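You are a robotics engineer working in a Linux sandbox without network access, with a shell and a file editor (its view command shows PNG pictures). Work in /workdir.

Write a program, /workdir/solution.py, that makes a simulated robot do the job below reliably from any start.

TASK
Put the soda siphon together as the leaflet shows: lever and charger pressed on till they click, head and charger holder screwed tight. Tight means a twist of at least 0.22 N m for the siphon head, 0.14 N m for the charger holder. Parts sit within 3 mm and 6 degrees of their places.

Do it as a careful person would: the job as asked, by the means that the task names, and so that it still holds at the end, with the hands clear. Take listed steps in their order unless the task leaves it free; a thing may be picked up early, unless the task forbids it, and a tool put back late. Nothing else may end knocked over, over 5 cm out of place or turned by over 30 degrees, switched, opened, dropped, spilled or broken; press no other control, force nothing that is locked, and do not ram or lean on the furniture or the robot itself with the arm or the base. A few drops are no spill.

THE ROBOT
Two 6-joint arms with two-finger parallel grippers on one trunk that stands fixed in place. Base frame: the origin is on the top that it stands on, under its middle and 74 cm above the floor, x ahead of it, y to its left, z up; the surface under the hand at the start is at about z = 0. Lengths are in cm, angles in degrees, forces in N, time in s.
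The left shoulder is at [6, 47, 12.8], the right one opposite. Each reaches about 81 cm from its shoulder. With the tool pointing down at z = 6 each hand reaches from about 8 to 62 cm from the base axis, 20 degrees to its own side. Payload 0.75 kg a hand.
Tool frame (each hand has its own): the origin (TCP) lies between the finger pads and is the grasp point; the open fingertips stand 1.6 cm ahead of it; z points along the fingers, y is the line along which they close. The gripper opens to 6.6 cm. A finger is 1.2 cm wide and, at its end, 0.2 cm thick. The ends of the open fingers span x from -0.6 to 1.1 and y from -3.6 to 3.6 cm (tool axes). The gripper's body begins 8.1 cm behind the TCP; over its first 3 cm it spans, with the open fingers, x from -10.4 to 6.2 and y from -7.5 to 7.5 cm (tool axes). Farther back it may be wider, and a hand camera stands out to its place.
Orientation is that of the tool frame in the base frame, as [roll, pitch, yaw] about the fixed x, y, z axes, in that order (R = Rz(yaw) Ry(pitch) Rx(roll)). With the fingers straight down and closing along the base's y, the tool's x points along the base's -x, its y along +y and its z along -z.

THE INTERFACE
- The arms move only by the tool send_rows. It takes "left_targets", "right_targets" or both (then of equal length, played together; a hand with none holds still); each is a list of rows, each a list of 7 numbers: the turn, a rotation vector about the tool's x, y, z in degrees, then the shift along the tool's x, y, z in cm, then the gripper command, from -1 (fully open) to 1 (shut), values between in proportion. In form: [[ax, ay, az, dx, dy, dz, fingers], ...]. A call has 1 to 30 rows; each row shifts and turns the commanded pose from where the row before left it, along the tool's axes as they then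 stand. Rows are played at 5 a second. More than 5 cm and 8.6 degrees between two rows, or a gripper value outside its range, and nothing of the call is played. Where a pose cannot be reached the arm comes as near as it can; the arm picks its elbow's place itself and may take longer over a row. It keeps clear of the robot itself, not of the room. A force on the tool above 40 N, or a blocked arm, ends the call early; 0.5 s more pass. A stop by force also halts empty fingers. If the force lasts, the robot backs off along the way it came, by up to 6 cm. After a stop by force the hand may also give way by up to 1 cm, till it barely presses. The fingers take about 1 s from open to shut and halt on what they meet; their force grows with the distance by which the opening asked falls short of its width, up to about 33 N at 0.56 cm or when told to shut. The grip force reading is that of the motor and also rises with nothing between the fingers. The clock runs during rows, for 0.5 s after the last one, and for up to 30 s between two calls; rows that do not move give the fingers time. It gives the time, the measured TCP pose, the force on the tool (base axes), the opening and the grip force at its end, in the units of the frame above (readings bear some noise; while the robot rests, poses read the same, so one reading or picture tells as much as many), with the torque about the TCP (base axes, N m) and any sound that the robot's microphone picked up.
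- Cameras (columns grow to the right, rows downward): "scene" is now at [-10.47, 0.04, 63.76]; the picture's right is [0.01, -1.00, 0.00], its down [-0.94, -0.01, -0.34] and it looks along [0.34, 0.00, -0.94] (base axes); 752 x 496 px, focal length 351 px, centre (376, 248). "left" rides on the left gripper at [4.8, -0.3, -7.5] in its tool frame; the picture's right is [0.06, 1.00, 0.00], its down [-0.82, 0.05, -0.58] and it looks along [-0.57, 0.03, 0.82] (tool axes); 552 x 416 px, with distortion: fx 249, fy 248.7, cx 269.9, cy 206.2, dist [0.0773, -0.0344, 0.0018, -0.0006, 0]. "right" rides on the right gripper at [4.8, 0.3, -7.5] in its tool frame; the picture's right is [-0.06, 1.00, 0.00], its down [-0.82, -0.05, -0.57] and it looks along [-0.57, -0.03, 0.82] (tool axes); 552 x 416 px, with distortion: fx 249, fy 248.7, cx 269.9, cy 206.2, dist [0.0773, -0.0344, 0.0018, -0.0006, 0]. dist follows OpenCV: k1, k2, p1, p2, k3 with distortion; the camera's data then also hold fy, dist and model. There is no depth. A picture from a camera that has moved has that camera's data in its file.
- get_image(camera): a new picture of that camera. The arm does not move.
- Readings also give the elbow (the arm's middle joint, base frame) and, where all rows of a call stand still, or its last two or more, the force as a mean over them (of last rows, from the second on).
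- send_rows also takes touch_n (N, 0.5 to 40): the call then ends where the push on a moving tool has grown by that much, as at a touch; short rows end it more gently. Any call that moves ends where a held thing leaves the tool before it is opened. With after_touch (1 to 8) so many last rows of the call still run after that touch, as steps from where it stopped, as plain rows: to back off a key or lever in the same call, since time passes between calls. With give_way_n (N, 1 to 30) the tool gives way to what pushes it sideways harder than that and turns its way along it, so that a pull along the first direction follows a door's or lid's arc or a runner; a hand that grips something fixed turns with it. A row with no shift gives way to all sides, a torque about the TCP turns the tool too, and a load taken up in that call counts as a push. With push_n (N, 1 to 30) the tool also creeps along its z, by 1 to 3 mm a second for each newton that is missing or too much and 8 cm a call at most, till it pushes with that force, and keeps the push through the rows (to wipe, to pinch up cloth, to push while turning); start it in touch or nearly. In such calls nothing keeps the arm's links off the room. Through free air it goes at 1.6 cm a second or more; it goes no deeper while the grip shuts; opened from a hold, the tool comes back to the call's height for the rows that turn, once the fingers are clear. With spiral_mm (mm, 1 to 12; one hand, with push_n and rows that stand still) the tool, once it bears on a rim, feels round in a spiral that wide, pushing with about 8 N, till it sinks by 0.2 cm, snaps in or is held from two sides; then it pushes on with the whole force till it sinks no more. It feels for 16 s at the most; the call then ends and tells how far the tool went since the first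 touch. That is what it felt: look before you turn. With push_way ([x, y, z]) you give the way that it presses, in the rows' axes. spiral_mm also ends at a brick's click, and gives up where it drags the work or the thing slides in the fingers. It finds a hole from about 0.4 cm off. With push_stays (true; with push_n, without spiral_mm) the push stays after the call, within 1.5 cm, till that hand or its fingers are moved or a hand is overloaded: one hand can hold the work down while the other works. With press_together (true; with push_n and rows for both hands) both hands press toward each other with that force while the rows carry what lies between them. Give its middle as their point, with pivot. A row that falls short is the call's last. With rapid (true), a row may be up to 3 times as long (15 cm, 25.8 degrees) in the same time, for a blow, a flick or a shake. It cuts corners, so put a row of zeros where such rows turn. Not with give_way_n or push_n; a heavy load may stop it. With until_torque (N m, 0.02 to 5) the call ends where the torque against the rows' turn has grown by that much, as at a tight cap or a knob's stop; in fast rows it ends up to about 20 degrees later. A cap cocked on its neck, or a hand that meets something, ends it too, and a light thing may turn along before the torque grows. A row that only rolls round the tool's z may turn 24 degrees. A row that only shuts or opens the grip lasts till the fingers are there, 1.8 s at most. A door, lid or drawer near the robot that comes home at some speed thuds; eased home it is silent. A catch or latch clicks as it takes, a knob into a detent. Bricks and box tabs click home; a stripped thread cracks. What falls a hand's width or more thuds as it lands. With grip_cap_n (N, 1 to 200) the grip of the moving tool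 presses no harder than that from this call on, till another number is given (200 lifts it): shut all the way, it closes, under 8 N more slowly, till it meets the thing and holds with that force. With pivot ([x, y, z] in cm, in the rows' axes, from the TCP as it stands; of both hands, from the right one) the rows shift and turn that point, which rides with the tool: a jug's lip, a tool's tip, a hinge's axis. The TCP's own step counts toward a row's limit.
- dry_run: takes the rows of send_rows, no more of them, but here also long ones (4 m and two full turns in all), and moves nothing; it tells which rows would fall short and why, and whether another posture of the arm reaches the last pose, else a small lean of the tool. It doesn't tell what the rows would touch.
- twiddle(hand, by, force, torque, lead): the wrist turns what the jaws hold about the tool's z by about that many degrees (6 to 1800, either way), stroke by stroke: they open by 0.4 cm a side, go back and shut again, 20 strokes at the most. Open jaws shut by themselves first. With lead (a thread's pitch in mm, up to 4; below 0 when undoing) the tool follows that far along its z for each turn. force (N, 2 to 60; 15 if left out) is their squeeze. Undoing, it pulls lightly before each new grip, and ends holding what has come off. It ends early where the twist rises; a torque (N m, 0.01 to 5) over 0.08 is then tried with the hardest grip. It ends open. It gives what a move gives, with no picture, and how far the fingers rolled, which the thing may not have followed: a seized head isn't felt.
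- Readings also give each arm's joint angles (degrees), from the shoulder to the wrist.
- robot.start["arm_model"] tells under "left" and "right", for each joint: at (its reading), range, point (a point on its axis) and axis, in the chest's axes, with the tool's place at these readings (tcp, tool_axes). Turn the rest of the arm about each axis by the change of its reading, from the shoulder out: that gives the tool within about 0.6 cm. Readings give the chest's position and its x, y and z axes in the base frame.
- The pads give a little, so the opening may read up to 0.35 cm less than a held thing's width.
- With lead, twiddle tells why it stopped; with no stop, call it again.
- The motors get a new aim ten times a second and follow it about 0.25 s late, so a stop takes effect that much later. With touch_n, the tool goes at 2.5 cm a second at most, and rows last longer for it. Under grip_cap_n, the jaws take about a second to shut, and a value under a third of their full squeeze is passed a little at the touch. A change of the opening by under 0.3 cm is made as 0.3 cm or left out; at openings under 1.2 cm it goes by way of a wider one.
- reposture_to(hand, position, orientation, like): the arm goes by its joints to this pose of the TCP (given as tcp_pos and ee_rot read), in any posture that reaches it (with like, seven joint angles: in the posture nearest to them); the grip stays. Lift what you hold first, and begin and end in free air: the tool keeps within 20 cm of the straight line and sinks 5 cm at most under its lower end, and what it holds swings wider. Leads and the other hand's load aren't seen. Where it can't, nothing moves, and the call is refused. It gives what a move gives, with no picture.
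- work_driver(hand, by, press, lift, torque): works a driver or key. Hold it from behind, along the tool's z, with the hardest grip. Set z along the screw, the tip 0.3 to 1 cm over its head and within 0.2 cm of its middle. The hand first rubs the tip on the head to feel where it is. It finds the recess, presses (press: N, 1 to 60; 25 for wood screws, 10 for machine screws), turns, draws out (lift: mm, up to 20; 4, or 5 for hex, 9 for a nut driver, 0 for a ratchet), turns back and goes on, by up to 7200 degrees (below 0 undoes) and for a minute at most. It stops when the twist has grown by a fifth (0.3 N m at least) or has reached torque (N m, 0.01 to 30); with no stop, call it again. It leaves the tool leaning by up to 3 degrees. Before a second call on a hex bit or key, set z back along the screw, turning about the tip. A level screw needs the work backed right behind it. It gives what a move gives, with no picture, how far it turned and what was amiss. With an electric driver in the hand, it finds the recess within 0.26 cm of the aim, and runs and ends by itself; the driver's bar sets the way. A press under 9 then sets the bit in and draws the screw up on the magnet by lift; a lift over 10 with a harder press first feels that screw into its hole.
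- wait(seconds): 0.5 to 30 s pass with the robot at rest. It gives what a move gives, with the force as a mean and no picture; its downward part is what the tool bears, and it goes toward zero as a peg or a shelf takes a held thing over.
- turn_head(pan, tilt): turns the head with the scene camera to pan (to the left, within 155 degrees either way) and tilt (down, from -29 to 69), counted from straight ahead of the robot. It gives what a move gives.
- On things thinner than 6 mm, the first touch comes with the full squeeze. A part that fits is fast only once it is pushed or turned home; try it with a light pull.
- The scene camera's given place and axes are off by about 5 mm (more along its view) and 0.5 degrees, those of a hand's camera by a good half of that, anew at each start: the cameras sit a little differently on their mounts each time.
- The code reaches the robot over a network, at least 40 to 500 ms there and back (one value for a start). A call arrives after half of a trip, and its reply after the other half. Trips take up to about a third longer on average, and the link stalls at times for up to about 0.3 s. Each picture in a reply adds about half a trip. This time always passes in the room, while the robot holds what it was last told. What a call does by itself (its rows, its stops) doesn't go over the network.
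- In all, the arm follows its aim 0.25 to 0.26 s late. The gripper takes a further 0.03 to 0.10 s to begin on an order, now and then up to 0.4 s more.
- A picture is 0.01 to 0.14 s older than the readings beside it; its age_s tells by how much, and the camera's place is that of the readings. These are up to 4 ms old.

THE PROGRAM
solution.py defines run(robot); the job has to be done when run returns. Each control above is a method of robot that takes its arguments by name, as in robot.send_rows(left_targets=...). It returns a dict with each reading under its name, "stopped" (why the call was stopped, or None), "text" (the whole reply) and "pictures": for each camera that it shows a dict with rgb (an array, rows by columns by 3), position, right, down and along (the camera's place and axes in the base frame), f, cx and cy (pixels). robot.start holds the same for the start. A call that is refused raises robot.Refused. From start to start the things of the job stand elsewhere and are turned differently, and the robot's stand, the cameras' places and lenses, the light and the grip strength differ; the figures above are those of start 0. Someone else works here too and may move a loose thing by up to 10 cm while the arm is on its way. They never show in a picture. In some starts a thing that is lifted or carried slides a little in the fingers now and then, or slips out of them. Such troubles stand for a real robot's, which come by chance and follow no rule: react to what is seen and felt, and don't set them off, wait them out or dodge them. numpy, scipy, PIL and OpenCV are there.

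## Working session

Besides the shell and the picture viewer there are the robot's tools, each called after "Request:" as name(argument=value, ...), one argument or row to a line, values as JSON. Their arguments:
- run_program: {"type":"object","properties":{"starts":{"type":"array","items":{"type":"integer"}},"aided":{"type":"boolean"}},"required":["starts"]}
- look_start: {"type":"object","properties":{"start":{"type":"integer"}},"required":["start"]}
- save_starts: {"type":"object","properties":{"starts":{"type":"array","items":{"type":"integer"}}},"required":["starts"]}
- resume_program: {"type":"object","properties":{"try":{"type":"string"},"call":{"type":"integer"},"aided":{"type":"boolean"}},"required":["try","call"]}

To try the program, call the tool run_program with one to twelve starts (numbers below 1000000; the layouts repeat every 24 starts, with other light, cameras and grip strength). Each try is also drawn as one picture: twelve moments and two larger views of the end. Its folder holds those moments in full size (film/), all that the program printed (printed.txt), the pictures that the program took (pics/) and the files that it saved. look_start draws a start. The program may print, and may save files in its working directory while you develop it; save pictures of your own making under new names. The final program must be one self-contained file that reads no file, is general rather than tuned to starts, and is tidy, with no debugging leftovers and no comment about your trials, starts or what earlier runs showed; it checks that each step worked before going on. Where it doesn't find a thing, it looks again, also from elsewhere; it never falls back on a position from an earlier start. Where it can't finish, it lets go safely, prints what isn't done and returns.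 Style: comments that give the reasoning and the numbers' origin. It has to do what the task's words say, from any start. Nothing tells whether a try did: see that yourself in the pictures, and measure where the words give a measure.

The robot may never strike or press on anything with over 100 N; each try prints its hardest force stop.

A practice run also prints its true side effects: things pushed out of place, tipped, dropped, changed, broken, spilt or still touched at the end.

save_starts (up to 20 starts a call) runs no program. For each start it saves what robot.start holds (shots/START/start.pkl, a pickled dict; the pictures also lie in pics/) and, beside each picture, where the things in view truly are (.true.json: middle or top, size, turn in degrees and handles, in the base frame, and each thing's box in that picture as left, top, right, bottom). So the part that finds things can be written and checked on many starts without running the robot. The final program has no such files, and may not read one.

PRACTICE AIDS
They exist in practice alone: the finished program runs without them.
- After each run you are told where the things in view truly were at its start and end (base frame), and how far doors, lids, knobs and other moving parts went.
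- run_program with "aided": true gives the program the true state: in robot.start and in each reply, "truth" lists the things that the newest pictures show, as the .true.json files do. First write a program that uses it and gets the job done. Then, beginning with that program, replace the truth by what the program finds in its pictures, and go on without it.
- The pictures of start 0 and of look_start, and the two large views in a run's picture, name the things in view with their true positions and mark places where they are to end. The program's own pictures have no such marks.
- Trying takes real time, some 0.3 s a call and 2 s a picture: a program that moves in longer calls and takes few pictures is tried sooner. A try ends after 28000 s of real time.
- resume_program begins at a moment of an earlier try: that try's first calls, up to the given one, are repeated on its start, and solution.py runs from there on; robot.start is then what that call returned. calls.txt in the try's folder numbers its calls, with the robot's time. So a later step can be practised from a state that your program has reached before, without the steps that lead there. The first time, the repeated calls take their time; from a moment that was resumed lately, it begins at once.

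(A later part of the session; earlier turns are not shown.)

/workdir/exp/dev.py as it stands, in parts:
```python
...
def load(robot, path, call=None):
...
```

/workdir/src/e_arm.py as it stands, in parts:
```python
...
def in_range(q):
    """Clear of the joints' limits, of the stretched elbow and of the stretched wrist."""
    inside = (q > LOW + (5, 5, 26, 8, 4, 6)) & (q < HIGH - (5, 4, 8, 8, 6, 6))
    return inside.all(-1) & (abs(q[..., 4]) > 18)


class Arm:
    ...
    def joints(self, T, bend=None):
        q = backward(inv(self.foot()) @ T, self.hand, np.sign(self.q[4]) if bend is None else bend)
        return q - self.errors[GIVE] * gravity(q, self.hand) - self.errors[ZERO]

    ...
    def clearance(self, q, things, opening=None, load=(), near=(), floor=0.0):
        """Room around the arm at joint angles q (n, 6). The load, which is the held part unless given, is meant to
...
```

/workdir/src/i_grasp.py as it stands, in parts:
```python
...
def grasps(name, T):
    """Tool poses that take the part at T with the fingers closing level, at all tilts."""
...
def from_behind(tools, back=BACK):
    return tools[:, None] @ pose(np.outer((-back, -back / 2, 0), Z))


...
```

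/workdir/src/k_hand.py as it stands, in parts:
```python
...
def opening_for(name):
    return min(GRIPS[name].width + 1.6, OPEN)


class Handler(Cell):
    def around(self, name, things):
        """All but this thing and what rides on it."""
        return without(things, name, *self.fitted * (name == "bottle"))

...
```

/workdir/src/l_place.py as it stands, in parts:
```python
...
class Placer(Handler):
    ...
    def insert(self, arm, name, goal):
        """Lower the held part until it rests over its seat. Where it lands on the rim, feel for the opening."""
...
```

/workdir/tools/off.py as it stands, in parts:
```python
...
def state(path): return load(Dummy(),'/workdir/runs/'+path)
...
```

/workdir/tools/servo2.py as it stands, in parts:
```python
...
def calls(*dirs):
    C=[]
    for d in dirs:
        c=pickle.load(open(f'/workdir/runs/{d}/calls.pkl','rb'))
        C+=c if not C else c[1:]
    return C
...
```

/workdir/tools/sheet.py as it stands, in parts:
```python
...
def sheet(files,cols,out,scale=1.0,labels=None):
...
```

View /workdir/view/shown.png

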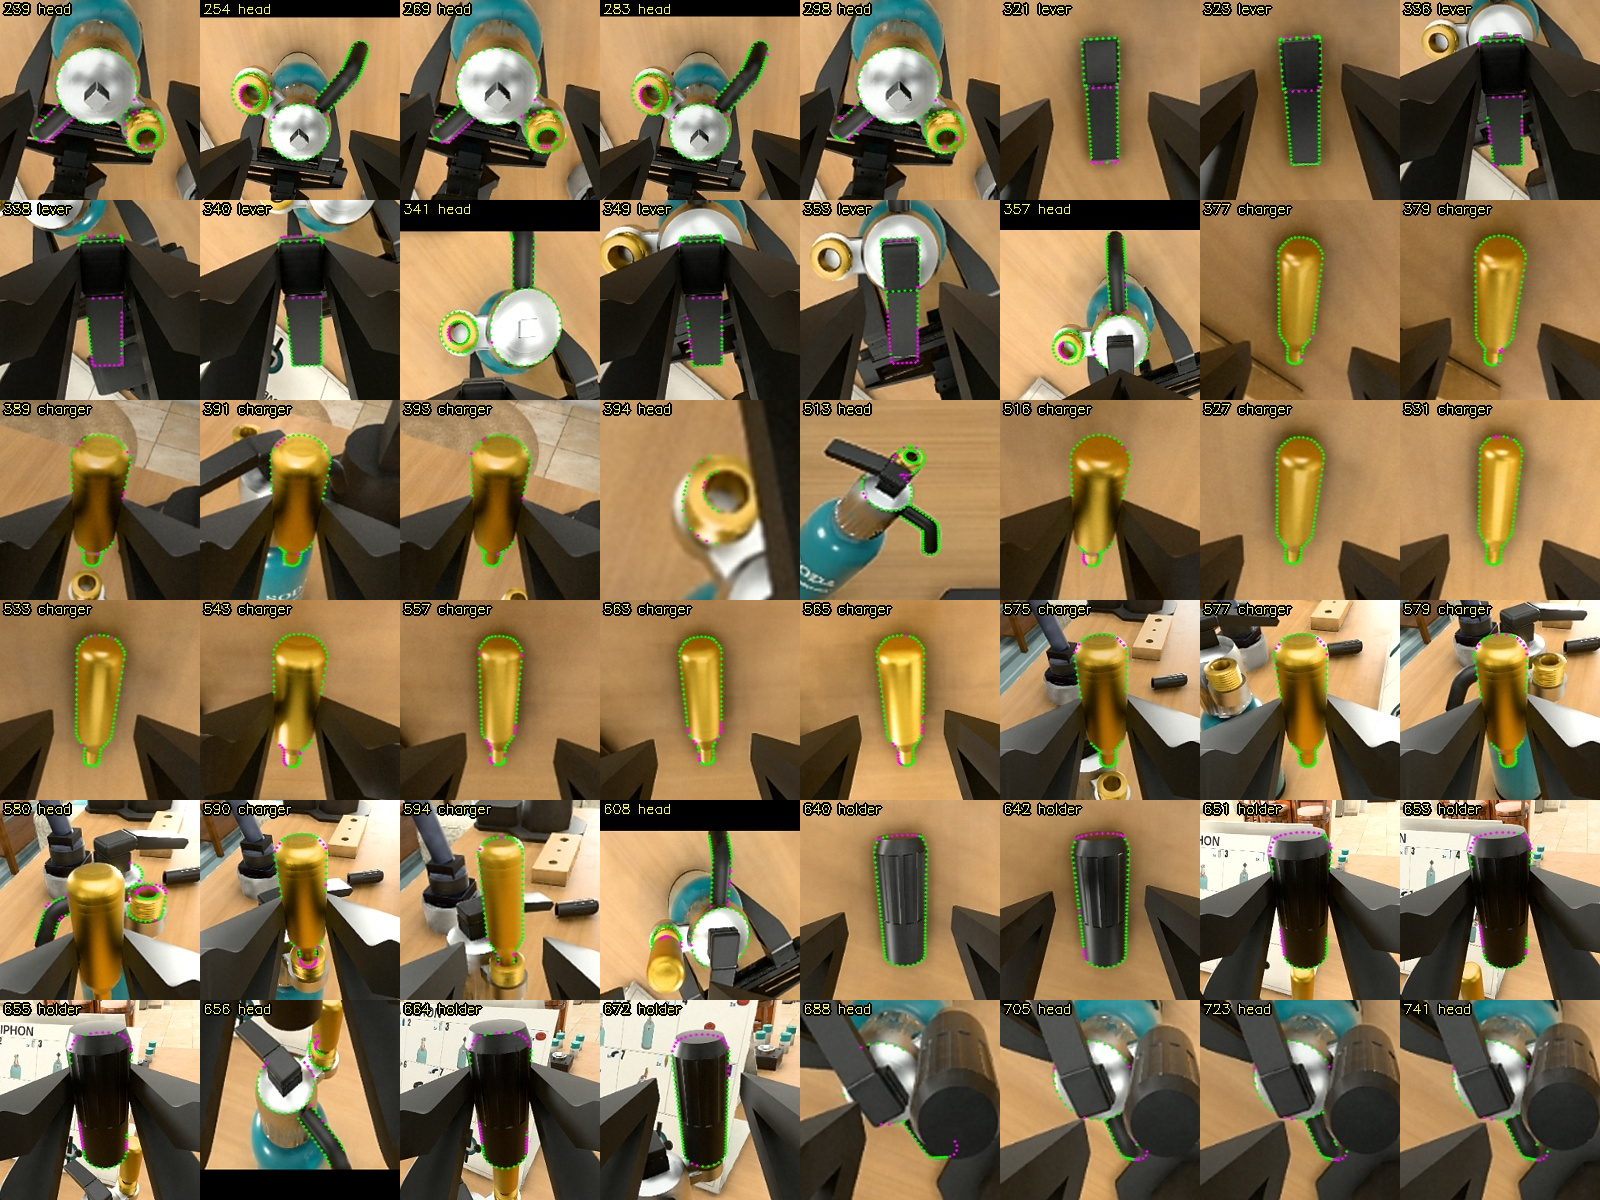

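```bash
cd /workdir && cat tools/calls.py tools/off.py tools/sheet.py tools/lib.py; ls runs/035_start0/pics | sed -n '55,100p' | tr '\n' ' '; ls runs/035_start0/film; sed -n '/^499 SETBACK/,/^513 SAVE/p' runs/035_start0/log.txt; sed -n '/^365 /,/^375 /p' runs/035_start0/log.txt
```

```text
import pickle,sys,numpy as np
np.set_printoptions(precision=2,suppress=True,linewidth=220)
d,base,a,b,h=sys.argv[1],int(sys.argv[2]),int(sys.argv[3]),int(sys.argv[4]),sys.argv[5]
C=pickle.load(open(f'/workdir/runs/{d}/calls.pkl','rb'))
for k in range(a,b+1):
    c=C[k-base];r=c[2]
    if h+'_tcp_pos' in r:
        rows=np.array(c[1].get(h+'_targets',[[0]*7]))
        print(k,len(rows),rows[:,:6].sum(0),round(rows[-1,6],2),r[h+'_tcp_pos'],r[h+'_ee_rot'],'F',r[h+'_force'],'T',r[h+'_torque'],r.get('heard'),r[h+'_gripper_width'],r['stopped'] and r['stopped'][:60])
    else: print(k,c[0])
import sys;sys.path.insert(0,'/workdir/tools')
from lib import *
_n,_s=note,show
exec(open('/workdir/exp/dev.py').read());note,show=_n,_s
class Dummy: pass
def state(path): return load(Dummy(),'/workdir/runs/'+path)
class Replay:
    """gives back the recorded replies in order"""
    class Refused(Exception): pass
    def __init__(s,d,first=0):
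        s.C=pickle.load(open(f'/workdir/runs/{d}/calls.pkl','rb'));s.k=first;s.start=s.C[first][2]
    def __getattr__(s,n):
        def g(**k):
            s.k+=1;assert s.C[s.k][0]==n,(s.k,n,s.C[s.k][0]);return s.C[s.k][2]
        return g
def at(job,d,k):
    """put the job's arms where they were at recorded call k, and take that picture if it is one"""
    R=Replay(d,k-1);job.robot=R
    for a in job.arms: a.robot=R;a.read([c[2] for c in R.C[:k+1] if 'left_tcp_pos' in c[2]][-1])
    if R.C[k][0]=='get_image':
        c=R.C[k][1]['camera'];return job.look(None if c=='scene' else job.arms[c=='right'])
import cv2,sys,numpy as np
def sheet(files,cols,out,scale=1.0,labels=None):
    ims=[cv2.imread(f) if isinstance(f,str) else f for f in files]
    ims=[cv2.resize(i,None,fx=scale,fy=scale,interpolation=cv2.INTER_AREA if scale<1 else cv2.INTER_CUBIC) for i in ims]
    h=max(i.shape[0] for i in ims); w=max(i.shape[1] for i in ims)
    rows=(len(ims)+cols-1)//cols
    S=np.zeros((rows*h,cols*w,3),np.uint8)
    for k,i in enumerate(ims):
        r,c=divmod(k,cols); S[r*h:r*h+i.shape[0],c*w:c*w+i.shape[1]]=i
        if labels: 
            cv2.putText(S,str(labels[k]),(c*w+4,r*h+16),0,0.5,(0,0,0),3);cv2.putText(S,str(labels[k]),(c*w+4,r*h+16),0,0.5,(0,255,255),1)
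    cv2.imwrite(out,S)
if __name__=='__main__':
    out=sys.argv[1];cols=int(sys.argv[2]);sc=float(sys.argv[3]);f=sys.argv[4:]
    sheet(f,cols,out,sc,[x.split('/')[-1][:-4] if len(set(y.split('/')[-1] for y in f))>1 else x.split('/')[1] for x in f])
import sys,pickle,json,glob,time,os
_R='/workdir/'
for _f in sorted(glob.glob(_R+'src/*.py')): exec(compile(open(_f).read(),_f,'exec'))
def note(*a):pass
def show(*a,**k):pass
sys.path.insert(0,_R+'tools')
from sheet import sheet
np.set_printoptions(precision=2,suppress=True,linewidth=200)
def overlay(view,items,things=(),box_=None,sz=None,gain=1.):
    """items: (shape,T)"""
    O=[view.outline(s,T,things) for s,T in items]
    H,W=view.rgb.shape[:2];A=np.array([[1.,0,0],[0,1,0]]);size=(W,H)
    if sz:
        u=np.concatenate([view.project(apply(T,s.mid[::7])) for s,T in items]);lo=np.clip(u.min(0),0,[W,H]);hi=np.clip(u.max(0),0,[W,H]);c=(lo+hi)/2;k=sz/((hi-lo).max()*1.15+24)
        A=np.array([[k,0,sz/2-k*c[0]],[0,k,sz/2-k*c[1]]]);size=(sz,sz)
    im=cv2.warpAffine(view.rgb[...,::-1],A,size,flags=cv2.INTER_CUBIC);im=(255*(im/255)**(1/gain)).astype(np.uint8)
    for P,u,n,l,p in O:
        if not len(u): continue
        off,sure=view.edges(u,n,p,1.5)
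        for q,g in zip(u@A[:,:2].T+A[:,2],sure*ramp(abs(off),1.6,.6)): cv2.circle(im,tuple((q*16).astype(int)),14,(0,255,0) if g>.4 else (255,0,255),-1,cv2.LINE_AA,4)
    return im
066_right.json 066_right.png 069_scene.json 069_scene.png 070_scene.json 070_scene.png 074_right.json 074_right.png 076_right.json 076_right.png 088_right.json 088_right.png 090_right.json 090_right.png 092_right.json 092_right.png 102_right.json 102_right.png 113_right.json 113_right.png 116_scene.json 116_scene.png 119_right.json 119_right.png 121_right.json 121_right.png 132_right.json 132_right.png 134_right.json 134_right.png 150_right.json 150_right.png 159_right.json 159_right.png 161_scene.json 161_scene.png 164_right.json 164_right.png 166_right.json 166_right.png 177_right.json 177_right.png 179_right.json 179_right.png 182_right.json 182_right.png 00_0s.png
01_48s.png
02_106s.png
03_225s.png
04_332s.png
05_492s.png
06_786s.png
07_946s.png
08_1072s.png
09_1203s.png
10_1430s.png
11_1597s.png
499 SETBACK the charger does not go in
504    review head 0.06
504    review block 0.95
504    review holder 0.67
513 sighted head 0.77 [ -0.23  -0.82   0.13   0.    -0.   -13.22]
513 SAVE 4_1
365    push 6 14.85 [0.3, -4.1, 12.8] [ 13.91 -24.85  22.21] ['snap']
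371    review block 0.91
371    review holder 0.55
371 SAVE 4_0
371 STEP place charger 810.40
375 take charger 4.08 left [  37.29   -3.02  129.12   27.07   59.88 -112.38] [ 0.92 -0.   -0.38]
```

```bash
cd /workdir && export OMP_NUM_THREADS=1 OPENBLAS_NUM_THREADS=1; python3 tools/calls.py 035_start0 0 407 416 left;  python3 tools/calls.py 035_start0 0 497 504 left; cat > tools/pics.py <<'EOF'
"""usage: pics.py run base scale cols call... -> view/p.png"""
import sys, pickle
sys.path.insert(0, '/workdir/tools')
from sheet import sheet
d, base, sc, cols = sys.argv[1], int(sys.argv[2]), float(sys.argv[3]), int(sys.argv[4])
C = pickle.load(open(f'/workdir/runs/{d}/calls.pkl', 'rb'))
ks = []
for a in sys.argv[5:]:
    ks += [k for k in range(int(a.split('-')[0]), int(a.split('-')[-1]) + 1) if C[k - base][0] == 'get_image']
sheet([list(C[k - base][2]['pictures'].values())[0]['rgb'][..., ::-1].copy() for k in ks], cols, '/workdir/view/p.png', sc, ks)
print(ks)
EOF
python3 tools/pics.py 035_start0 0 0.7 3 371 389-394 504-513
```

```text
407 3 [ 0.   -0.    0.   -0.21 -0.02  0.14] 1.0 [15.63, -26.3, 22.44] [177.5, -68.2, -66.9] F [1.9, 13.0, 4.0] T [0.21, 0.0, 0.18] None 1.64 None
408 3 [ 0.   -0.   -0.   -0.23 -0.01  0.11] 1.0 [15.61, -26.38, 22.42] [177.6, -68.7, -67.1] F [1.6, -8.3, 9.5] T [0.25, -0.03, 0.17] None 1.64 None
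409 3 [ 0.   -0.   -0.   -0.26 -0.05  0.03] 1.0 [15.66, -26.41, 22.21] [178.0, -69.1, -67.7] F [1.6, -24.3, 12.0] T [0.14, -0.02, 0.17] None 1.64 None
410 3 [ 0.    0.   -0.   -0.28 -0.02 -0.02] 1.0 [15.68, -26.32, 22.18] [177.9, -69.4, -67.6] F [0.5, -22.6, 13.2] T [0.16, -0.07, 0.18] None 1.64 None
411 3 [ 0.    0.   -0.   -0.26  0.02  0.03] 1.0 [15.68, -26.29, 22.17] [177.5, -69.5, -67.2] F [1.1, -22.5, 13.5] T [0.11, -0.05, 0.2] None 1.64 None
412 3 [-0.    0.    0.   -0.25  0.02  0.05] 1.0 [15.68, -26.25, 22.14] [177.3, -69.8, -67.0] F [1.9, -24.8, 13.7] T [0.06, -0.07, 0.25] None 1.64 None
413 4 [ 0.2  -0.5   0.23  4.27 -0.54 -1.28] 1.0 [15.59, -26.42, 22.91] [178.3, -65.5, -67.7] F [-0.5, 36.9, -11.5] T [-0.23, -0.1, -0.14] None 1.64 None
414 3 [-0.2   2.13 -0.76  1.44 -0.3  -1.12] 1.0 [15.73, -26.37, 22.9] [177.8, -66.4, -67.7] F [0.6, -37.6, 3.6] T [0.26, 0.07, 0.14] None 1.64 None
415 3 [ 0.   -0.    0.   -0.27  0.14 -0.01] 1.0 [15.85, -26.23, 22.85] [177.8, -66.7, -67.3] F [0.9, -35.9, 3.7] T [0.28, 0.11, 0.15] None 1.64 None
416 3 [ 0.   -0.   -0.   -0.25  0.18  0.06] 1.0 [15.79, -26.25, 22.85] [178.3, -66.9, -67.7] F [0.7, -34.1, 3.3] T [0.22, 0.02, 0.12] None 1.64 None
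497 3 [-0.    0.    0.   -0.24 -0.    0.08] 1.0 [15.78, -26.59, 22.91] [176.8, -68.7, -66.4] F [0.5, -27.3, 6.7] T [0.21, -0.01, 0.15] None 1.64 None
498 3 [ 0.   -0.    0.   -0.24  0.01  0.07] 1.0 [15.83, -26.5, 22.93] [176.6, -69.0, -66.3] F [0.1, -28.1, 7.5] T [0.14, 0.02, 0.18] None 1.64 None
499 3 [ 0.   -0.    0.   -0.23  0.07  0.1 ] 1.0 [15.84, -26.49, 22.93] [176.4, -69.0, -66.1] F [0.5, -11.5, 5.0] T [-0.01, 0.04, 0.01] None 1.64 None
500 4 [ 0.  0. -0. -0.  0.  0.] 1.0 [15.84, -26.48, 22.93] [176.3, -69.0, -66.0] F [1.0, -9.4, 4.4] T [-0.01, 0.01, 0.01] None 1.64 None
501 5 [ 0.15  0.44  0.35  2.2  -0.05 -0.47] 1.0 [15.77, -26.67, 25.24] [176.9, -69.2, -66.5] F [0.1, 32.3, -6.3] T [-0.26, -0.08, -0.12] None 1.64 None
502 30 [  56.9     5.64 -122.38   38.09  -45.26  -14.21] 1.0 [44.4, 21.1, 31.6] [150.0, 1.4, 75.2] F [14.0, -11.4, 8.4] T [-0.07, -0.27, -0.05] None 1.64 None
503 20 [ 22.81  21.94 -82.74  27.78  -6.71  -2.13] 1.0 [27.05, 43.81, 28.85] [-178.9, 0.2, 160.2] F [9.9, -2.1, 7.0] T [0.07, -0.3, -0.03] None 1.64 None
504 get_image
[371, 389, 391, 393, 504, 506, 508, 511, 513]
```

View /workdir/view/p.png

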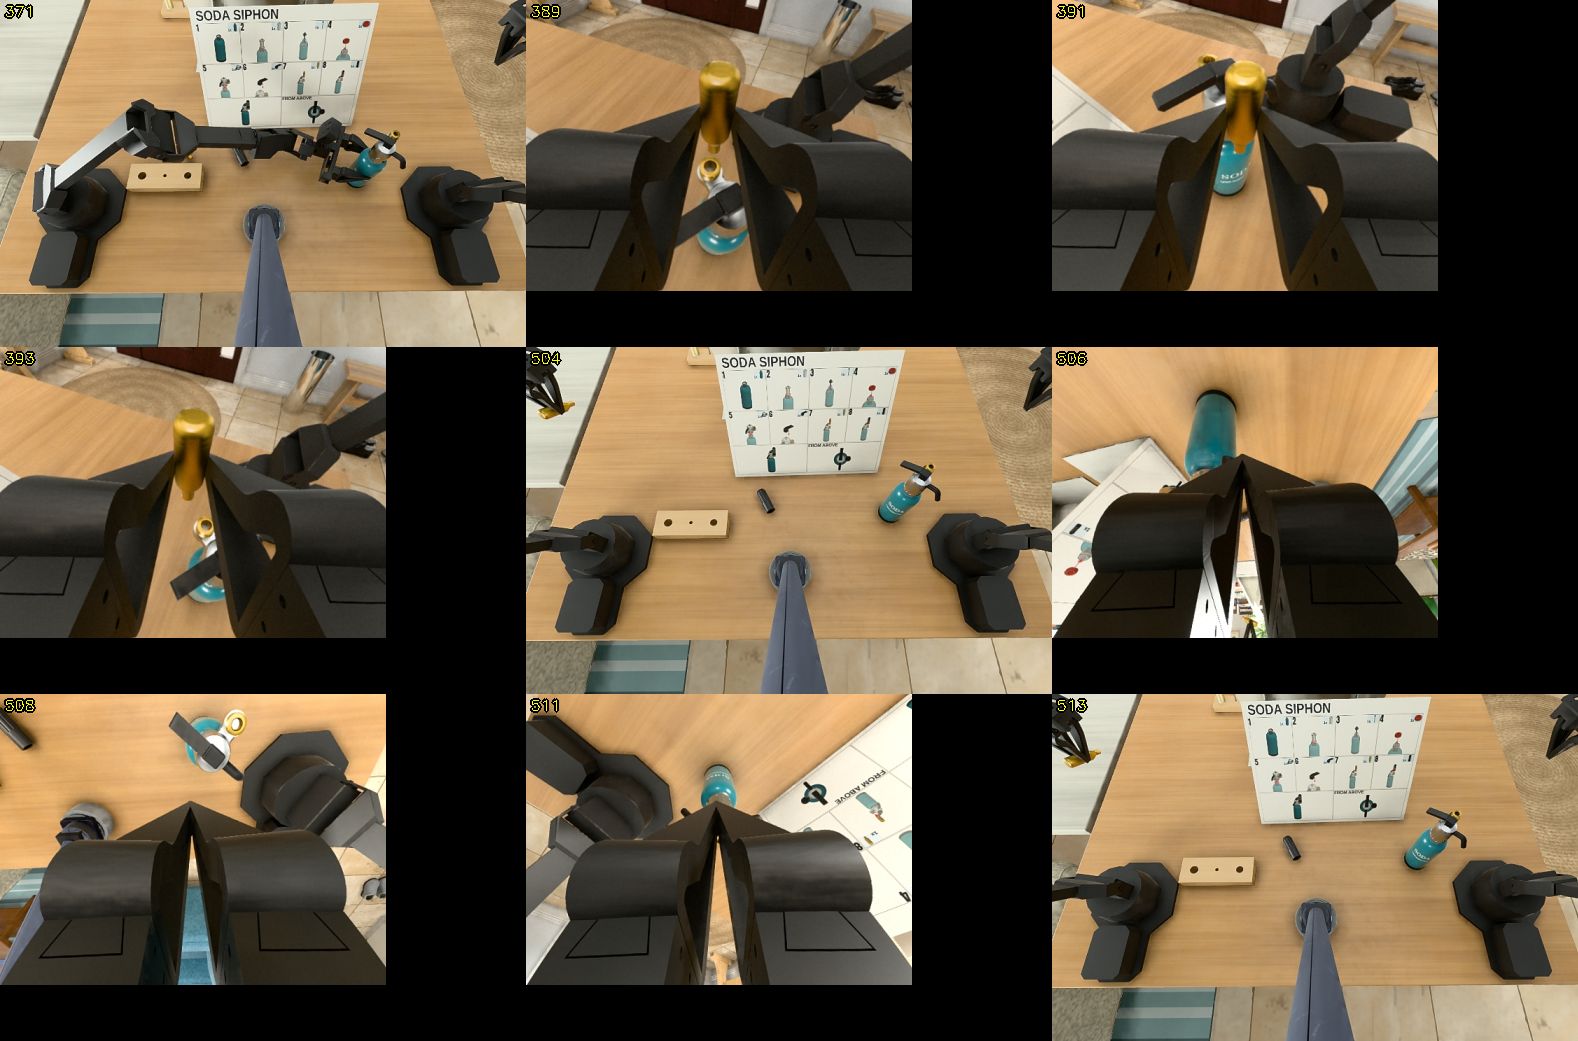

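```bash
cd /workdir && export OMP_NUM_THREADS=1 OPENBLAS_NUM_THREADS=1; sed -n '/SAVE 11_0/,$p' runs/035_start4/log.txt | grep -v "   creep\|   twist\|   review\|^ *[0-9]* reach down\|short\|grip head" | cut -c1-170 | head -120; python3 - <<'EOF'
import pickle
C=pickle.load(open('/workdir/runs/035_start0/calls.pkl','rb'))
print(C[412][2]['left_joint angles'], C[589][2]['right_joint angles'])
C=pickle.load(open('/workdir/runs/035_start2/calls.pkl','rb'))
print(C[465][2]['left_joint angles'])
EOF
```

```text
 55 SAVE 11_0
 55 STEP place neck tube 110.60
 55 outlook 
      [ 17.56 -22.88] 18.6 60.9 
      [-7.2 12. ] 5.5 96.6 
      [-2.4 13.2] 5.4 71.0 
      [16.8  7.2] 6.9 59.9 
      [ 2.4 13.2] 5.7 64.0 
      [14.4  2.4] 7.0 86.5 
      [16.8 12. ] 6.5 59.9 
      [-7.2 16.8] 5.4 64.1 
      [ -8.4 -10.8] 18.6 95.2 
      [ 14.4 -12. ] 12.2 66.5 
      [ -3.6 -13.2] 12.5 77.8 
      [ 25.2 -12. ] 12.7 109.0 
      [ 19.2 -14.4] 12.9 60.0 
      [13.2 -7.2] 11.2 62.6 
      [  1.2 -13.2] 12.4 68.5
 55 move bottle 71.93 [16.8  7.2  0. ]
 55 take bottle 1.20 right [ 62.24 -28.77 122.52   0.67  71.56 -16.71] [-0.26 -0.   -0.97]
 57 sighted bottle 0.81 [ 0.   -0.03  0.03  0.   -0.    0.  ]
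 59 sighted bottle 0.82 [-0.   -0.02  0.02  0.01 -0.    0.  ]
 65 grip bottle 2.90 32.90
 68 in hand bottle 0.81 0.81 [-0.12 -0.07 -0.14  0.32 -0.76 -0.14]
 76 sighted bottle 0.77 [-0.09 -0.39  0.12  0.   -0.   -0.  ]
 78 take neck tube 3.81 left [ 91.26   1.98 112.19 -13.9   54.88  56.43] [-0.26  0.   -0.97]
 80 sighted neck tube 0.76 [ 0.1  -0.08 -0.14 -0.   -0.   -0.  ]
 82 sighted neck tube 0.79 [ 0.01 -0.   -0.   -0.   -0.   -0.  ]
 87 grip neck tube 2.64 10.00
 90 in hand neck tube 0.69 0.70 [ 0.06 -0.11 -0.05  0.1  -1.04  0.  ]
 90 vantages [[-2.5, 2.5, 0.0], [-2.5, -2.5, 0.0]] [260.26 257.13]
 92 in hand neck tube 0.56 0.56 [ 0.01  0.01 -0.02 -0.22 -0.13  0.05]
 94 in hand neck tube 0.65 0.64 [ 0.01 -0.   -0.07 -0.04 -0.35  0.01]
 95 sighted bottle 0.82 [ 0.01  0.1  -0.04 -0.   -0.01 -0.  ]
101 lowered neck tube [0. 0. 0.] 3.93 [-0.03  0.03  3.93  0.11 -0.05  0.11]
102 in hand neck tube 0.55 0.54 [-0.02 -0.01  0.    0.1  -0.27 -0.02]
105 lowered neck tube [0. 0. 0.] 0.68 [-0.01  0.08  0.68  0.18 -0.    0.62]
109 seated neck tube 0.85 [-0.03  0.05 -0.04  0.27 -0.13  0.  ]
111 SAVE 10_0
111 STEP place dip tube 256.60
111 take dip tube 1.62 left [ 55.59  -7.35 101.    -0.37  77.83  -0.56] [-0.13 -0.   -0.99]
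113 sighted dip tube 0.73 [ 0.04 -0.01  0.03  0.   -0.   -0.  ]
115 sighted dip tube 0.77 [ 0.01  0.02  0.06  0.   -0.   -0.  ]
121 grip dip tube 0.87 22.80
124 in hand dip tube 0.64 0.63 [-0.02 -0.05  0.08 -0.15 -0.29  0.04]
124 vantages [[0.0, 2.5, 0.0], [2.5, -2.5, -2.5]] [129.35 135.  ]
126 in hand dip tube 0.72 0.66 [ 0.01  0.01  0.04 -0.07  0.11  0.  ]
128 in hand dip tube 0.84 0.84 [-0.05 -0.02  0.04  0.06 -0.12 -0.01]
129 sighted neck tube 0.89 [-0.05  0.04  0.05 -0.   -0.    0.  ]
136 lowered dip tube [0. 0. 0.] 12.90 [-0.04 -0.03 12.9   0.25 -0.22 -0.07]
137 in hand dip tube 0.69 0.66 [ 0.01 -0.05  0.02  0.17  0.07 -0.02]
141 lowered dip tube [0. 0. 0.] 0.05 [-0.01  0.09  0.05  0.3   0.05  0.1 ]
145 seated dip tube 0.64 [ 0.01 -0.    0.04  0.04  0.02  0.  ]
147 SAVE 9_0
147 STEP place gasket 313.70
147 take gasket 1.71 left [ 25.44 -13.43 136.85   0.44  62.86  13.65] [ 0.13  0.   -0.99]
149 sighted gasket 0.90 [-0.04  0.    0.23 -0.    0.    0.  ]
151 sighted gasket 0.93 [-0.03  0.01  0.04  0.    0.   -0.  ]
157 grip gasket 2.51 6.40
160 in hand gasket 0.76 0.83 [-0.11 -0.09  0.13  0.17 -0.1  -0.05]
160 vantages [[2.5, 2.5, -2.5], [2.5, -2.5, -2.5]] [167.43 165.9 ]
162 in hand gasket 0.87 0.88 [-0.02 -0.01  0.04  0.07 -0.12  0.01]
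164 in hand gasket 0.89 0.89 [-0.    0.01 -0.   -0.01 -0.11  0.  ]
165 sighted dip tube 0.67 [ 0.01 -0.    0.01  0.    0.    0.  ]
172 lowered gasket [0. 0. 0.] 0.22 [-0.03 -0.02  0.22  0.23  0.16 -0.08]
173 in hand gasket 0.82 0.84 [ 0.08 -0.   -0.13  0.01  0.97  0.  ]
177 seated gasket 0.92 [-0.01  0.03  0.39  2.34  0.47  0.  ]
179 SAVE 8_0
179 STEP place head 364.60
179 outlook 
      [16.68  6.94] 0.0 59.9 
      [13.2  6. ] 0.0 59.9 
      [12.  10.8] 0.0 60.5 
      [-7.2 12. ] 0.0 96.6 
      [ 7.2 12. ] 0.0 60.3 
      [8.4 7.2] 0.0 62.5 
      [-2.4 13.2] 0.0 71.0 
      [ 2.4 13.2] 0.0 64.0 
      [ -8.4 -10.8] 0.0 95.2 
      [ 14.4 -12. ] 0.0 66.5 
      [ -3.6 -13.2] 0.0 77.8 
      [ 25.2 -12. ] 0.0 109.0 
      [ 19.2 -14.4] 0.0 60.0 
      [13.2 -7.2] 0.0 62.6 
      [  1.2 -13.2] 0.0 68.5
179 take head 1.36 left [74.24 39.94 56.4  -1.03 82.65 21.52] [-0.  0. -1.]
182 sighted head 0.90 [ 0.07  0.02 -0.03 -0.    0.    0.04]
184 sighted head 0.85 [-0.01 -0.01 -0.   -0.    0.   -0.03]
193 in hand head 0.58 0.54 [ 0.02 -0.1  -0.17  0.06 -0.68  1.02]
193 vantages [[2.5, 2.5, 0.0], [2.5, -2.5, 0.0]] [114.76 156.66]
195 in hand head 0.59 0.58 [ 0.01 -0.01  0.01  0.15  0.08  0.05]
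197 in hand head 0.61 0.61 [-0.   -0.   -0.01  0.02 -0.04  0.03]
198 sighted gasket 0.84 [ 0.02 -0.1  -0.24  0.   -0.    0.  ]
210 lowered head [0. 0. 0.] 0.64 [-0.06  0.03  0.64 -0.46 -0.35  0.02]
211 in hand head 0.61 0.61 [ 0.    0.    0.   -0.11  0.05 -0.  ]
215 seated head 0.89 [ 0.01  0.    0.39 -0.11  0.5  -0.46]
217 SAVE 7_0
217 STEP screw head 430.30
217 steady 1.71 right [ 78.37  26.95 134.49  -5.18 -71.53  -1.97]
220 flank 53 [-2.9  2.3]
222 flank 55 [-2.6  2.8]
227 held 6.11 32.80
229 sighted head 0.86 [ 0.1   0.16  0.   -0.    0.    0.21]
245 sighted head 0.71 [-0.06 -0.03 -0.1   0.    0.   -3.22]
260 sighted head 0.87 [ 0.    0.03 -0.1  -0.    0.    0.21]
275 sighted head 0.68 [ 0.06 -0.07 -0.08  0.    0.   -2.44]
290 sighted head 0.88 [-0.    0.04 -0.13 -0.    0.   -0.57]
305 sighted head 0.74 [ 0.04 -0.04 -0.09  0.    0.   -2.44]
320 sighted head 0.88 [-0.02  0.03 -0.1  -0.    0.   -0.94]
328 TEXT ['stopped in row 25 (left hand): the torque grew by the amount asked; the commanded pose is now the measured one'] []
339 SAVE 6_0
339 STEP place lever 711.50
343 SETBACK no grasp brings the lever to the bottle
344 SAVE 6_1
344 STEP place lever 725.00
344 SETBACK no grasp brings the lever to the bottle
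345 SAVE 6_2
345 STEP place lever 725.00
345 SETBACK no grasp brings the lever to the bottle
346 SAVE 6_3
[86.7, 46.1, 0.0, 44.5, -39.0, 25.5, -136.9] [-6.0, -19.2, 0.0, 143.8, 63.0, 103.5, 50.5]
[47.0, 9.9, 0.0, 108.2, 70.9, 92.6, 59.5]
```

View /workdir/runs/035_start4/film/11_791s.png

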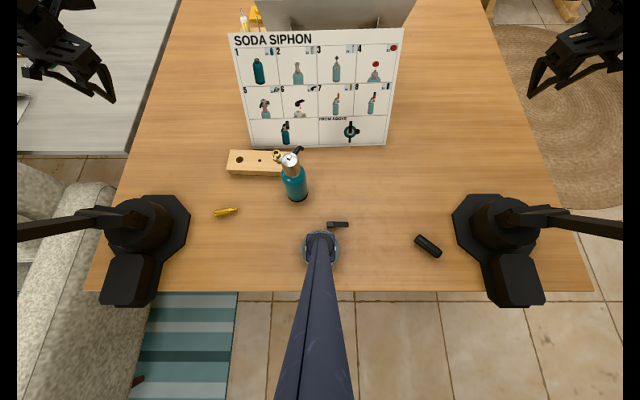

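```bash
cd /workdir && export OMP_NUM_THREADS=1 OPENBLAS_NUM_THREADS=1; cat > /tmp/t1.py <<'EOF'
import sys;sys.path.insert(0,'/workdir/tools')
from off import *
job=state('035_start4/state_6_1.pkl')
name='lever';T=job.things[name];print(T)
tools=grasps(name,T)
for arm in job.arms:
  for t in tools:
    w=from_behind(t[None])[0]
    out=[]
    for bend in (1,-1):
        q=arm.joints(w,bend)
        if in_range(q).all():
            out.append((bend,arm.clearance(q,job.around(name,job.things),opening=opening_for(name),load=None,near=['table']),q[-1].round()))
    print(arm.hand,t[:3,2],t[:3,0].round(1),out)
EOF
python3 /tmp/t1.py | cut -c1-200
```

```text
[[-1.    0.04  0.    6.83]
 [-0.04 -1.   -0.   -2.37]
 [ 0.   -0.    1.   -0.03]
 [ 0.    0.    0.    1.  ]]
left [-0.03  0.87 -0.5 ] [-0.   0.5  0.9] []
left [ 0.03 -0.87 -0.5 ] [ 0.  -0.5  0.9] []
left [-0.03  0.79 -0.61] [-0.   0.6  0.8] []
left [ 0.03 -0.79 -0.61] [ 0.  -0.6  0.8] []
left [-0.03  0.71 -0.71] [-0.   0.7  0.7] []
left [ 0.03 -0.71 -0.71] [ 0.  -0.7  0.7] []
left [-0.02  0.61 -0.79] [-0.   0.8  0.6] []
left [ 0.02 -0.61 -0.79] [ 0.  -0.8  0.6] []
left [-0.02  0.5  -0.87] [-0.   0.9  0.5] []
left [ 0.02 -0.5  -0.87] [ 0.  -0.9  0.5] []
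left [-0.02  0.38 -0.92] [-0.   0.9  0.4] []
left [ 0.02 -0.38 -0.92] [ 0.  -0.9  0.4] []
left [-0.01  0.26 -0.97] [-0.   1.   0.3] [(1, array([ 0.89,  0.01, -1.46]), array([89., 48., 56., -1., 89.,  6.]))]
left [ 0.01 -0.26 -0.97] [ 0.  -1.   0.3] []
left [-0.01  0.13 -0.99] [-0.   1.   0.1] [(1, array([-0.02, -0.84, -2.13]), array([89., 42., 68., -1., 77.,  6.]))]
left [ 0.01 -0.13 -0.99] [ 0.  -1.   0.1] []
left [ 0.  0. -1.] [-0.  1.  0.] [(1, array([-0.99, -1.59, -2.2 ]), array([90., 36., 78., -1., 65.,  6.]))]
left [ 0.  0. -1.] [ 0. -1.  0.] []
left [ 0.01 -0.13 -0.99] [-0.   1.  -0.1] [(1, array([-1.73, -2.53, -2.7 ]), array([90., 31., 87., -1., 54.,  6.]))]
left [-0.01  0.13 -0.99] [ 0.  -1.  -0.1] []
left [ 0.01 -0.26 -0.97] [-0.   1.  -0.3] [(1, array([-1.66, -2.55, -2.76]), array([90., 27., 95., -2., 42.,  6.]))]
left [-0.01  0.26 -0.97] [ 0.  -1.  -0.3] []
left [ 0.02 -0.38 -0.92] [-0.   0.9 -0.4] [(1, array([-1.1 , -1.87, -3.14]), array([ 90.,  24., 102.,  -2.,  30.,   7.]))]
left [-0.02  0.38 -0.92] [ 0.  -0.9 -0.4] []
left [ 0.02 -0.5  -0.87] [-0.   0.9 -0.5] [(1, array([-0.91, -1.58, -3.05]), array([ 90.,  21., 109.,  -4.,  18.,   8.]))]
left [-0.02  0.5  -0.87] [ 0.  -0.9 -0.5] []
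left [ 0.02 -0.61 -0.79] [-0.   0.8 -0.6] []
left [-0.02  0.61 -0.79] [ 0.  -0.8 -0.6] []
left [ 0.03 -0.71 -0.71] [-0.   0.7 -0.7] []
left [-0.03  0.71 -0.71] [ 0.  -0.7 -0.7] []
left [ 0.03 -0.79 -0.61] [-0.   0.6 -0.8] []
left [-0.03  0.79 -0.61] [ 0.  -0.6 -0.8] []
left [ 0.03 -0.87 -0.5 ] [-0.   0.5 -0.9] [(-1, array([ 0.08, -0.93, -1.67]), array([ 90.,  23., 129.,   3., -33.,   2.]))]
left [-0.03  0.87 -0.5 ] [ 0.  -0.5 -0.9] []
right [-0.03  0.87 -0.5 ] [-0.   0.5  0.9] []
right [ 0.03 -0.87 -0.5 ] [ 0.  -0.5  0.9] []
right [-0.03  0.79 -0.61] [-0.   0.6  0.8] []
right [ 0.03 -0.79 -0.61] [ 0.  -0.6  0.8] []
right [-0.03  0.71 -0.71] [-0.   0.7  0.7] []
right [ 0.03 -0.71 -0.71] [ 0.  -0.7  0.7] []
right [-0.02  0.61 -0.79] [-0.   0.8  0.6] []
right [ 0.02 -0.61 -0.79] [ 0.  -0.8  0.6] []
right [-0.02  0.5  -0.87] [-0.   0.9  0.5] []
right [ 0.02 -0.5  -0.87] [ 0.  -0.9  0.5] [(1, array([-0.87, -1.58, -3.  ]), array([ 90.,  51.,  56.,  -4., 103.,  -5.]))]
right [-0.02  0.38 -0.92] [-0.   0.9  0.4] []
right [ 0.02 -0.38 -0.92] [ 0.  -0.9  0.4] [(1, array([-1.1 , -1.94, -3.1 ]), array([90., 44., 66., -4., 92., -5.]))]
right [-0.01  0.26 -0.97] [-0.   1.   0.3] []
right [ 0.01 -0.26 -0.97] [ 0.  -1.   0.3] [(1, array([-1.67, -2.54, -2.79]), array([90., 38., 76., -4., 81., -5.]))]
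right [-0.01  0.13 -0.99] [-0.   1.   0.1] []
right [ 0.01 -0.13 -0.99] [ 0.  -1.   0.1] [(1, array([-1.73, -2.51, -2.71]), array([90., 33., 84., -3., 70., -6.]))]
right [ 0.  0. -1.] [-0.  1.  0.] []
right [ 0.  0. -1.] [ 0. -1.  0.] [(1, array([-0.93, -1.51, -2.2 ]), array([90., 28., 92., -3., 60., -6.]))]
right [ 0.01 -0.13 -0.99] [-0.   1.  -0.1] []
right [-0.01  0.13 -0.99] [ 0.  -1.  -0.1] [(1, array([-0.02, -0.84, -2.14]), array([ 89.,  24., 100.,  -2.,  49.,  -7.]))]
right [ 0.01 -0.26 -0.97] [-0.   1.  -0.3] []
right [-0.01  0.26 -0.97] [ 0.  -1.  -0.3] [(1, array([ 0.89,  0.01, -1.36]), array([ 89.,  20., 107.,  -1.,  38.,  -7.]))]
right [ 0.02 -0.38 -0.92] [-0.   0.9 -0.4] []
right [-0.02  0.38 -0.92] [ 0.  -0.9 -0.4] [(1, array([ 1.73,  0.5 , -0.53]), array([ 89.,  17., 114.,   0.,  27.,  -9.]))]
right [ 0.02 -0.5  -0.87] [-0.   0.9 -0.5] []
right [-0.02  0.5  -0.87] [ 0.  -0.9 -0.5] []
right [ 0.02 -0.61 -0.79] [-0.   0.8 -0.6] []
right [-0.02  0.61 -0.79] [ 0.  -0.8 -0.6] []
right [ 0.03 -0.71 -0.71] [-0.   0.7 -0.7] []
right [-0.03  0.71 -0.71] [ 0.  -0.7 -0.7] []
right [ 0.03 -0.79 -0.61] [-0.   0.6 -0.8] []
right [-0.03  0.79 -0.61] [ 0.  -0.6 -0.8] [(-1, array([3.06, 1.48, 0.29]), array([ 88.,  16., 136., -13., -24.,   4.]))]
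right [ 0.03 -0.87 -0.5 ] [-0.   0.5 -0.9] []
right [-0.03  0.87 -0.5 ] [ 0.  -0.5 -0.9] [(-1, array([ 2.42,  1.05, -0.33]), array([ 87.,  19., 139., -11., -38.,   1.]))]
```

```bash
cd /workdir && ls -l --time-style=full-iso runs/035_start0/ runs/035_start2 runs/035_start4 | awk '{print $7,$9}' | cut -c1-8,19-60 | paste - - - - ; cat tools/mock.py tools/t_job.py
```

```text
 	 	18:14:25 calls.pkl	00:00:00 calls.txt
18:14:57 film	00:00:00 film.png	18:14:25 log.txt	18:14:25 pics
18:14:25 printed.txt	18:14:25 shown.pkl	17:35:31 solution.py	17:39:10 state_10_0.pkl
17:37:36 state_11_0.pkl	18:07:18 state_1_0.pkl	18:05:49 state_2_0.pkl	18:04:09 state_3_0.pkl
17:56:38 state_4_0.pkl	18:01:52 state_4_1.pkl	18:02:12 state_4_2.pkl	18:03:02 state_4_3.pkl
17:55:50 state_5_0.pkl	17:53:16 state_6_0.pkl	17:42:29 state_7_0.pkl	17:41:08 state_8_0.pkl
17:40:15 state_9_0.pkl	 	 	 
18:24:24 calls.pkl	00:00:00 calls.txt	18:24:58 film	00:00:00 film.png
18:24:24 log.txt	18:24:04 pics	18:24:24 printed.txt	18:24:24 shown.pkl
17:35:31 solution.py	17:39:50 state_10_0.pkl	17:37:41 state_11_0.pkl	17:57:24 state_4_0.pkl
18:01:20 state_4_1.pkl	18:05:14 state_4_2.pkl	18:08:58 state_4_3.pkl	18:12:26 state_4_4.pkl
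18:16:13 state_4_5.pkl	18:19:53 state_4_6.pkl	17:55:57 state_5_0.pkl	17:54:07 state_6_0.pkl
17:42:58 state_7_0.pkl	17:41:43 state_8_0.pkl	17:40:50 state_9_0.pkl	 
 	 	17:54:11 calls.pkl	00:00:00 calls.txt
17:54:26 film	00:00:00 film.png	17:54:11 log.txt	17:54:03 pics
17:54:11 printed.txt	17:54:11 shown.pkl	17:35:31 solution.py	17:39:40 state_10_0.pkl
17:37:43 state_11_0.pkl	17:52:17 state_6_0.pkl	17:52:41 state_6_1.pkl	17:52:58 state_6_2.pkl
17:53:16 state_6_3.pkl	17:53:33 state_6_4.pkl	17:53:51 state_6_5.pkl	17:54:03 state_6_6.pkl
17:42:14 state_7_0.pkl	17:41:12 state_8_0.pkl	17:40:28 state_9_0.pkl	
"""kinematic stand-in for the robot: checks rows, plays them ideally"""
from lib import *
class Mock:
    class Refused(Exception): pass
    def __init__(s,start,verbose=False):
        s.start=start;s.t=0;s.n=0;s.q={h:np.delete(start[h+'_joint angles'],2) for h in SIDE};s.w={h:6.6 for h in SIDE}
        s.A={h:type('A',(),{'hand':h}) for h in SIDE}
        s.qc={h:s.q[h]+Arm.lag(s.A[h],s.q[h],0) for h in SIDE};s.cmd={h:forward(s.qc[h],h) for h in SIDE};s.trace=[];s.pics=0
        s.job=None;s.on={h:None for h in SIDE};s.togo={'head':1100+360*np.random.rand(),'holder':1065};s.pushes=0;s.twist=0
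    def reply(s,**more):
        r={'stopped':None,'text':'','time':s.t}
        for h in SIDE:
            q=s.q[h];T=forward(q,h);axes,links=lever_arms(q,h)
            eff=((0,.3,0,0,0,0)-(s.qc[h]-q-Arm.lag(s.A[h],q,0)))/COMPLIANCE
            w=np.linalg.lstsq(np.c_[np.cross(axes,links[4,:3,3]-links[:6,:3,3])/100,axes],eff,rcond=None)[0]
            if s.on[h] in s.togo and s.on[h] in s.job.fitted: w[5]=.08+max(0,-s.togo[s.on[h]])*.05*(abs(s.qc[h][5]-q[5])>.1)
            r.update({h+'_tcp_pos':list(T[:3,3]),h+'_ee_rot':list(Rotation.from_matrix(T[:3,:3]).as_euler('xyz',degrees=True)),h+'_joint angles':list(np.insert(q,2,0)),h+'_gripper_width':s.w[h],h+'_torque':list(w[3:]),h+'_force':list(w[:3]),h+'_grasp_force':0})
        r.update(more);return r
    def send_rows(s,**k):
        s.n+=1
        for h in SIDE:
            rows=k.get(h+'_targets')
            if not rows: continue
            assert len(rows)<=30
            s.t+=1
            for r in rows:
                assert norm(r[:3])<=8.6 and norm(r[3:6])<=5 and abs(r[6])<=1,r
                s.cmd[h]=s.cmd[h]@pose(r[3:6],rot(r[:3]));c=[backward(s.cmd[h],h,b) for b in(1,-1)];q=min(c,key=lambda q:abs(q-s.qc[h]).max())
                old=s.q[h];s.t+=.2
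                if abs(q[4])>3: assert abs(q-s.qc[h]).max()<30,(h,q,s.qc[h]);s.qc[h]=q
                lag=lambda sl:Arm.lag(s.A[h],s.qc[h],sl)
                if not(s.pushes and abs(q-old).max()<12): s.q[h]=np.clip(s.q[h],s.qc[h]-lag(1),s.qc[h]-lag(-1))
                want=(1-r[6])*3.3
                if want>.1: s.on[h]=None
                elif s.job and s.w[h]>.1 and not s.on[h]:
                    p=forward(s.q[h],h)[:3,3]
                    d={n:distance(placed(n,T),p[None])[0] for n,T in s.job.things.items() if n in GRIPS and not(n in s.job.fitted[:-1])}
                    n=min(d,key=d.get)
                    if d['bottle']<.3 and s.w[h]>4.4 and p[2]<11 or (d['bottle']<1.2 and abs(s.w[h]-opening_for('bottle'))<.05): n='bottle'
                    if d[n]<1.3: s.on[h]=n;s.w[h]=6 if n=='bottle' and p[2]<11 else GRIPS[n].width-.1
                if not s.on[h]: s.w[h]=want
                if s.job: s.check(h)
                if s.on[h] in s.togo and s.on[h] in s.job.fitted:
                    s.togo[s.on[h]]+=SIDE[h]*(s.q[h][5]-old[5])
                    if 'until_torque' in k and s.togo[s.on[h]]<-1: return s.reply(stopped='the torque grew')
        return s.reply()
    def check(s,h): pass
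    def turn_head(s,**k): return s.reply()
    def wait(s,**k): return s.reply()
    def get_image(s,camera):
        s.pics+=1;p=dict(s.start['pictures'][camera])
        if camera!='scene':
            T=forward(s.q[camera],camera)@inv(forward(np.delete(s.start[camera+'_joint angles'],2),camera))@given_pose(p);p.update(position=T[:3,3],right=T[:3,0],down=T[:3,1],along=T[:3,2])
        return {'pictures':{camera:p}}
"""the whole job on the stand-in, with perception replaced by the model"""
import sys;sys.path.insert(0,'/workdir/tools')
import lib
from lib import *
from mock import Mock
L=pickle.load(open('/workdir/view/layouts.pkl','rb'))
LOG=[]
def note(*a): LOG.append(" ".join(f"{x:.2f}" if isinstance(x,float) else str(x) for x in a))
lib.note=note;lib.save=lambda *a:None;lib.flank=lambda v,f:np.zeros(3);lib.print=lambda *a:None
_fit=lib.fit
lib.fit=lambda shape,T,*a,**k:(T,.8)
class J(Job):
    def review(self): pass
    def press(self,name):
        arm=self.steady();self.reach_down(arm,name);self.sounds.append('snap');self.leave(arm,name);self.listen();self.park(arm)
def one(a):
    s,seed,moved=a;np.random.seed(s*100+seed);LOG.clear();t=time.time()
    m=Mock(pickle.load(open(f'/workdir/shots/{s}/start.pkl','rb')));j=J(m);j.things=dict(L[s]);m.job=j
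    flip=j.things['leaflet'][0,3]<0
    j.table=(GRID[...,0]<21 if flip else GRID[...,0]>-9)
    for a in j.arms:
        a.q=m.q[a.hand]=a.joints(pose((27,44*SIDE[a.hand],29),aimed(-20*SIDE[a.hand],0)),1);a.aim=m.qc[a.hand]=a.q+a.lag(a.q);m.cmd[a.hand]=forward(a.aim,a.hand)
    for a in j.arms: a.read(m.reply())
    if moved:
        for n in np.random.choice(list(GRIPS),moved,replace=False):
            if n=='dip tube': continue
            sp,room=j.free_spots(n);sp=sp[norm(sp-j.things[n][:3,3],axis=1)<10]
            j.things[n]=pose(sp[np.random.randint(len(sp))],rot(np.random.uniform(0,360)*Z))@RESTS[n][0]
    try: j.assemble();j.finish()
    except Exception:
        import traceback;note('EXC',traceback.format_exc())
    open(f'/workdir/view/mock{s}.txt','w').write("\n".join(LOG))
    out=f'{s:2d} {"OK " if not list(j.steps_left()) else "BAD"} {time.time()-t:3.0f}s calls {m.n} pics {m.pics} T {m.t:.0f} '
    for l in LOG:
        w=l.split()
        if w[0]=='take': k=3 if w[2]=='tube' else 2;out+=f'{w[1][:3]}:{w[k+1][0]}{float(w[k]):.0f} '
        if w[0]=='move': out+='MOVE'+l[l.index('['):].replace(' ',',').replace(',,',',')[:-1].rsplit(',',1)[0]+' '
        if w[0]=='relay': out+='RELAY '
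        if w[0]=='steady': out+=f'H:{w[2][0]}{float(w[1]):.0f} '
        if w[0] in('SETBACK','EXC'): out+='\n     !'+l[-300:]+' '
    return out
if __name__=='__main__':
    from multiprocessing import Pool
    seed,moved=int(sys.argv[1]),int(sys.argv[2])
    for o in Pool(2).imap(one,[(int(s),seed,moved) for s in sys.argv[3:] or range(24)]): print(o,flush=True)
```

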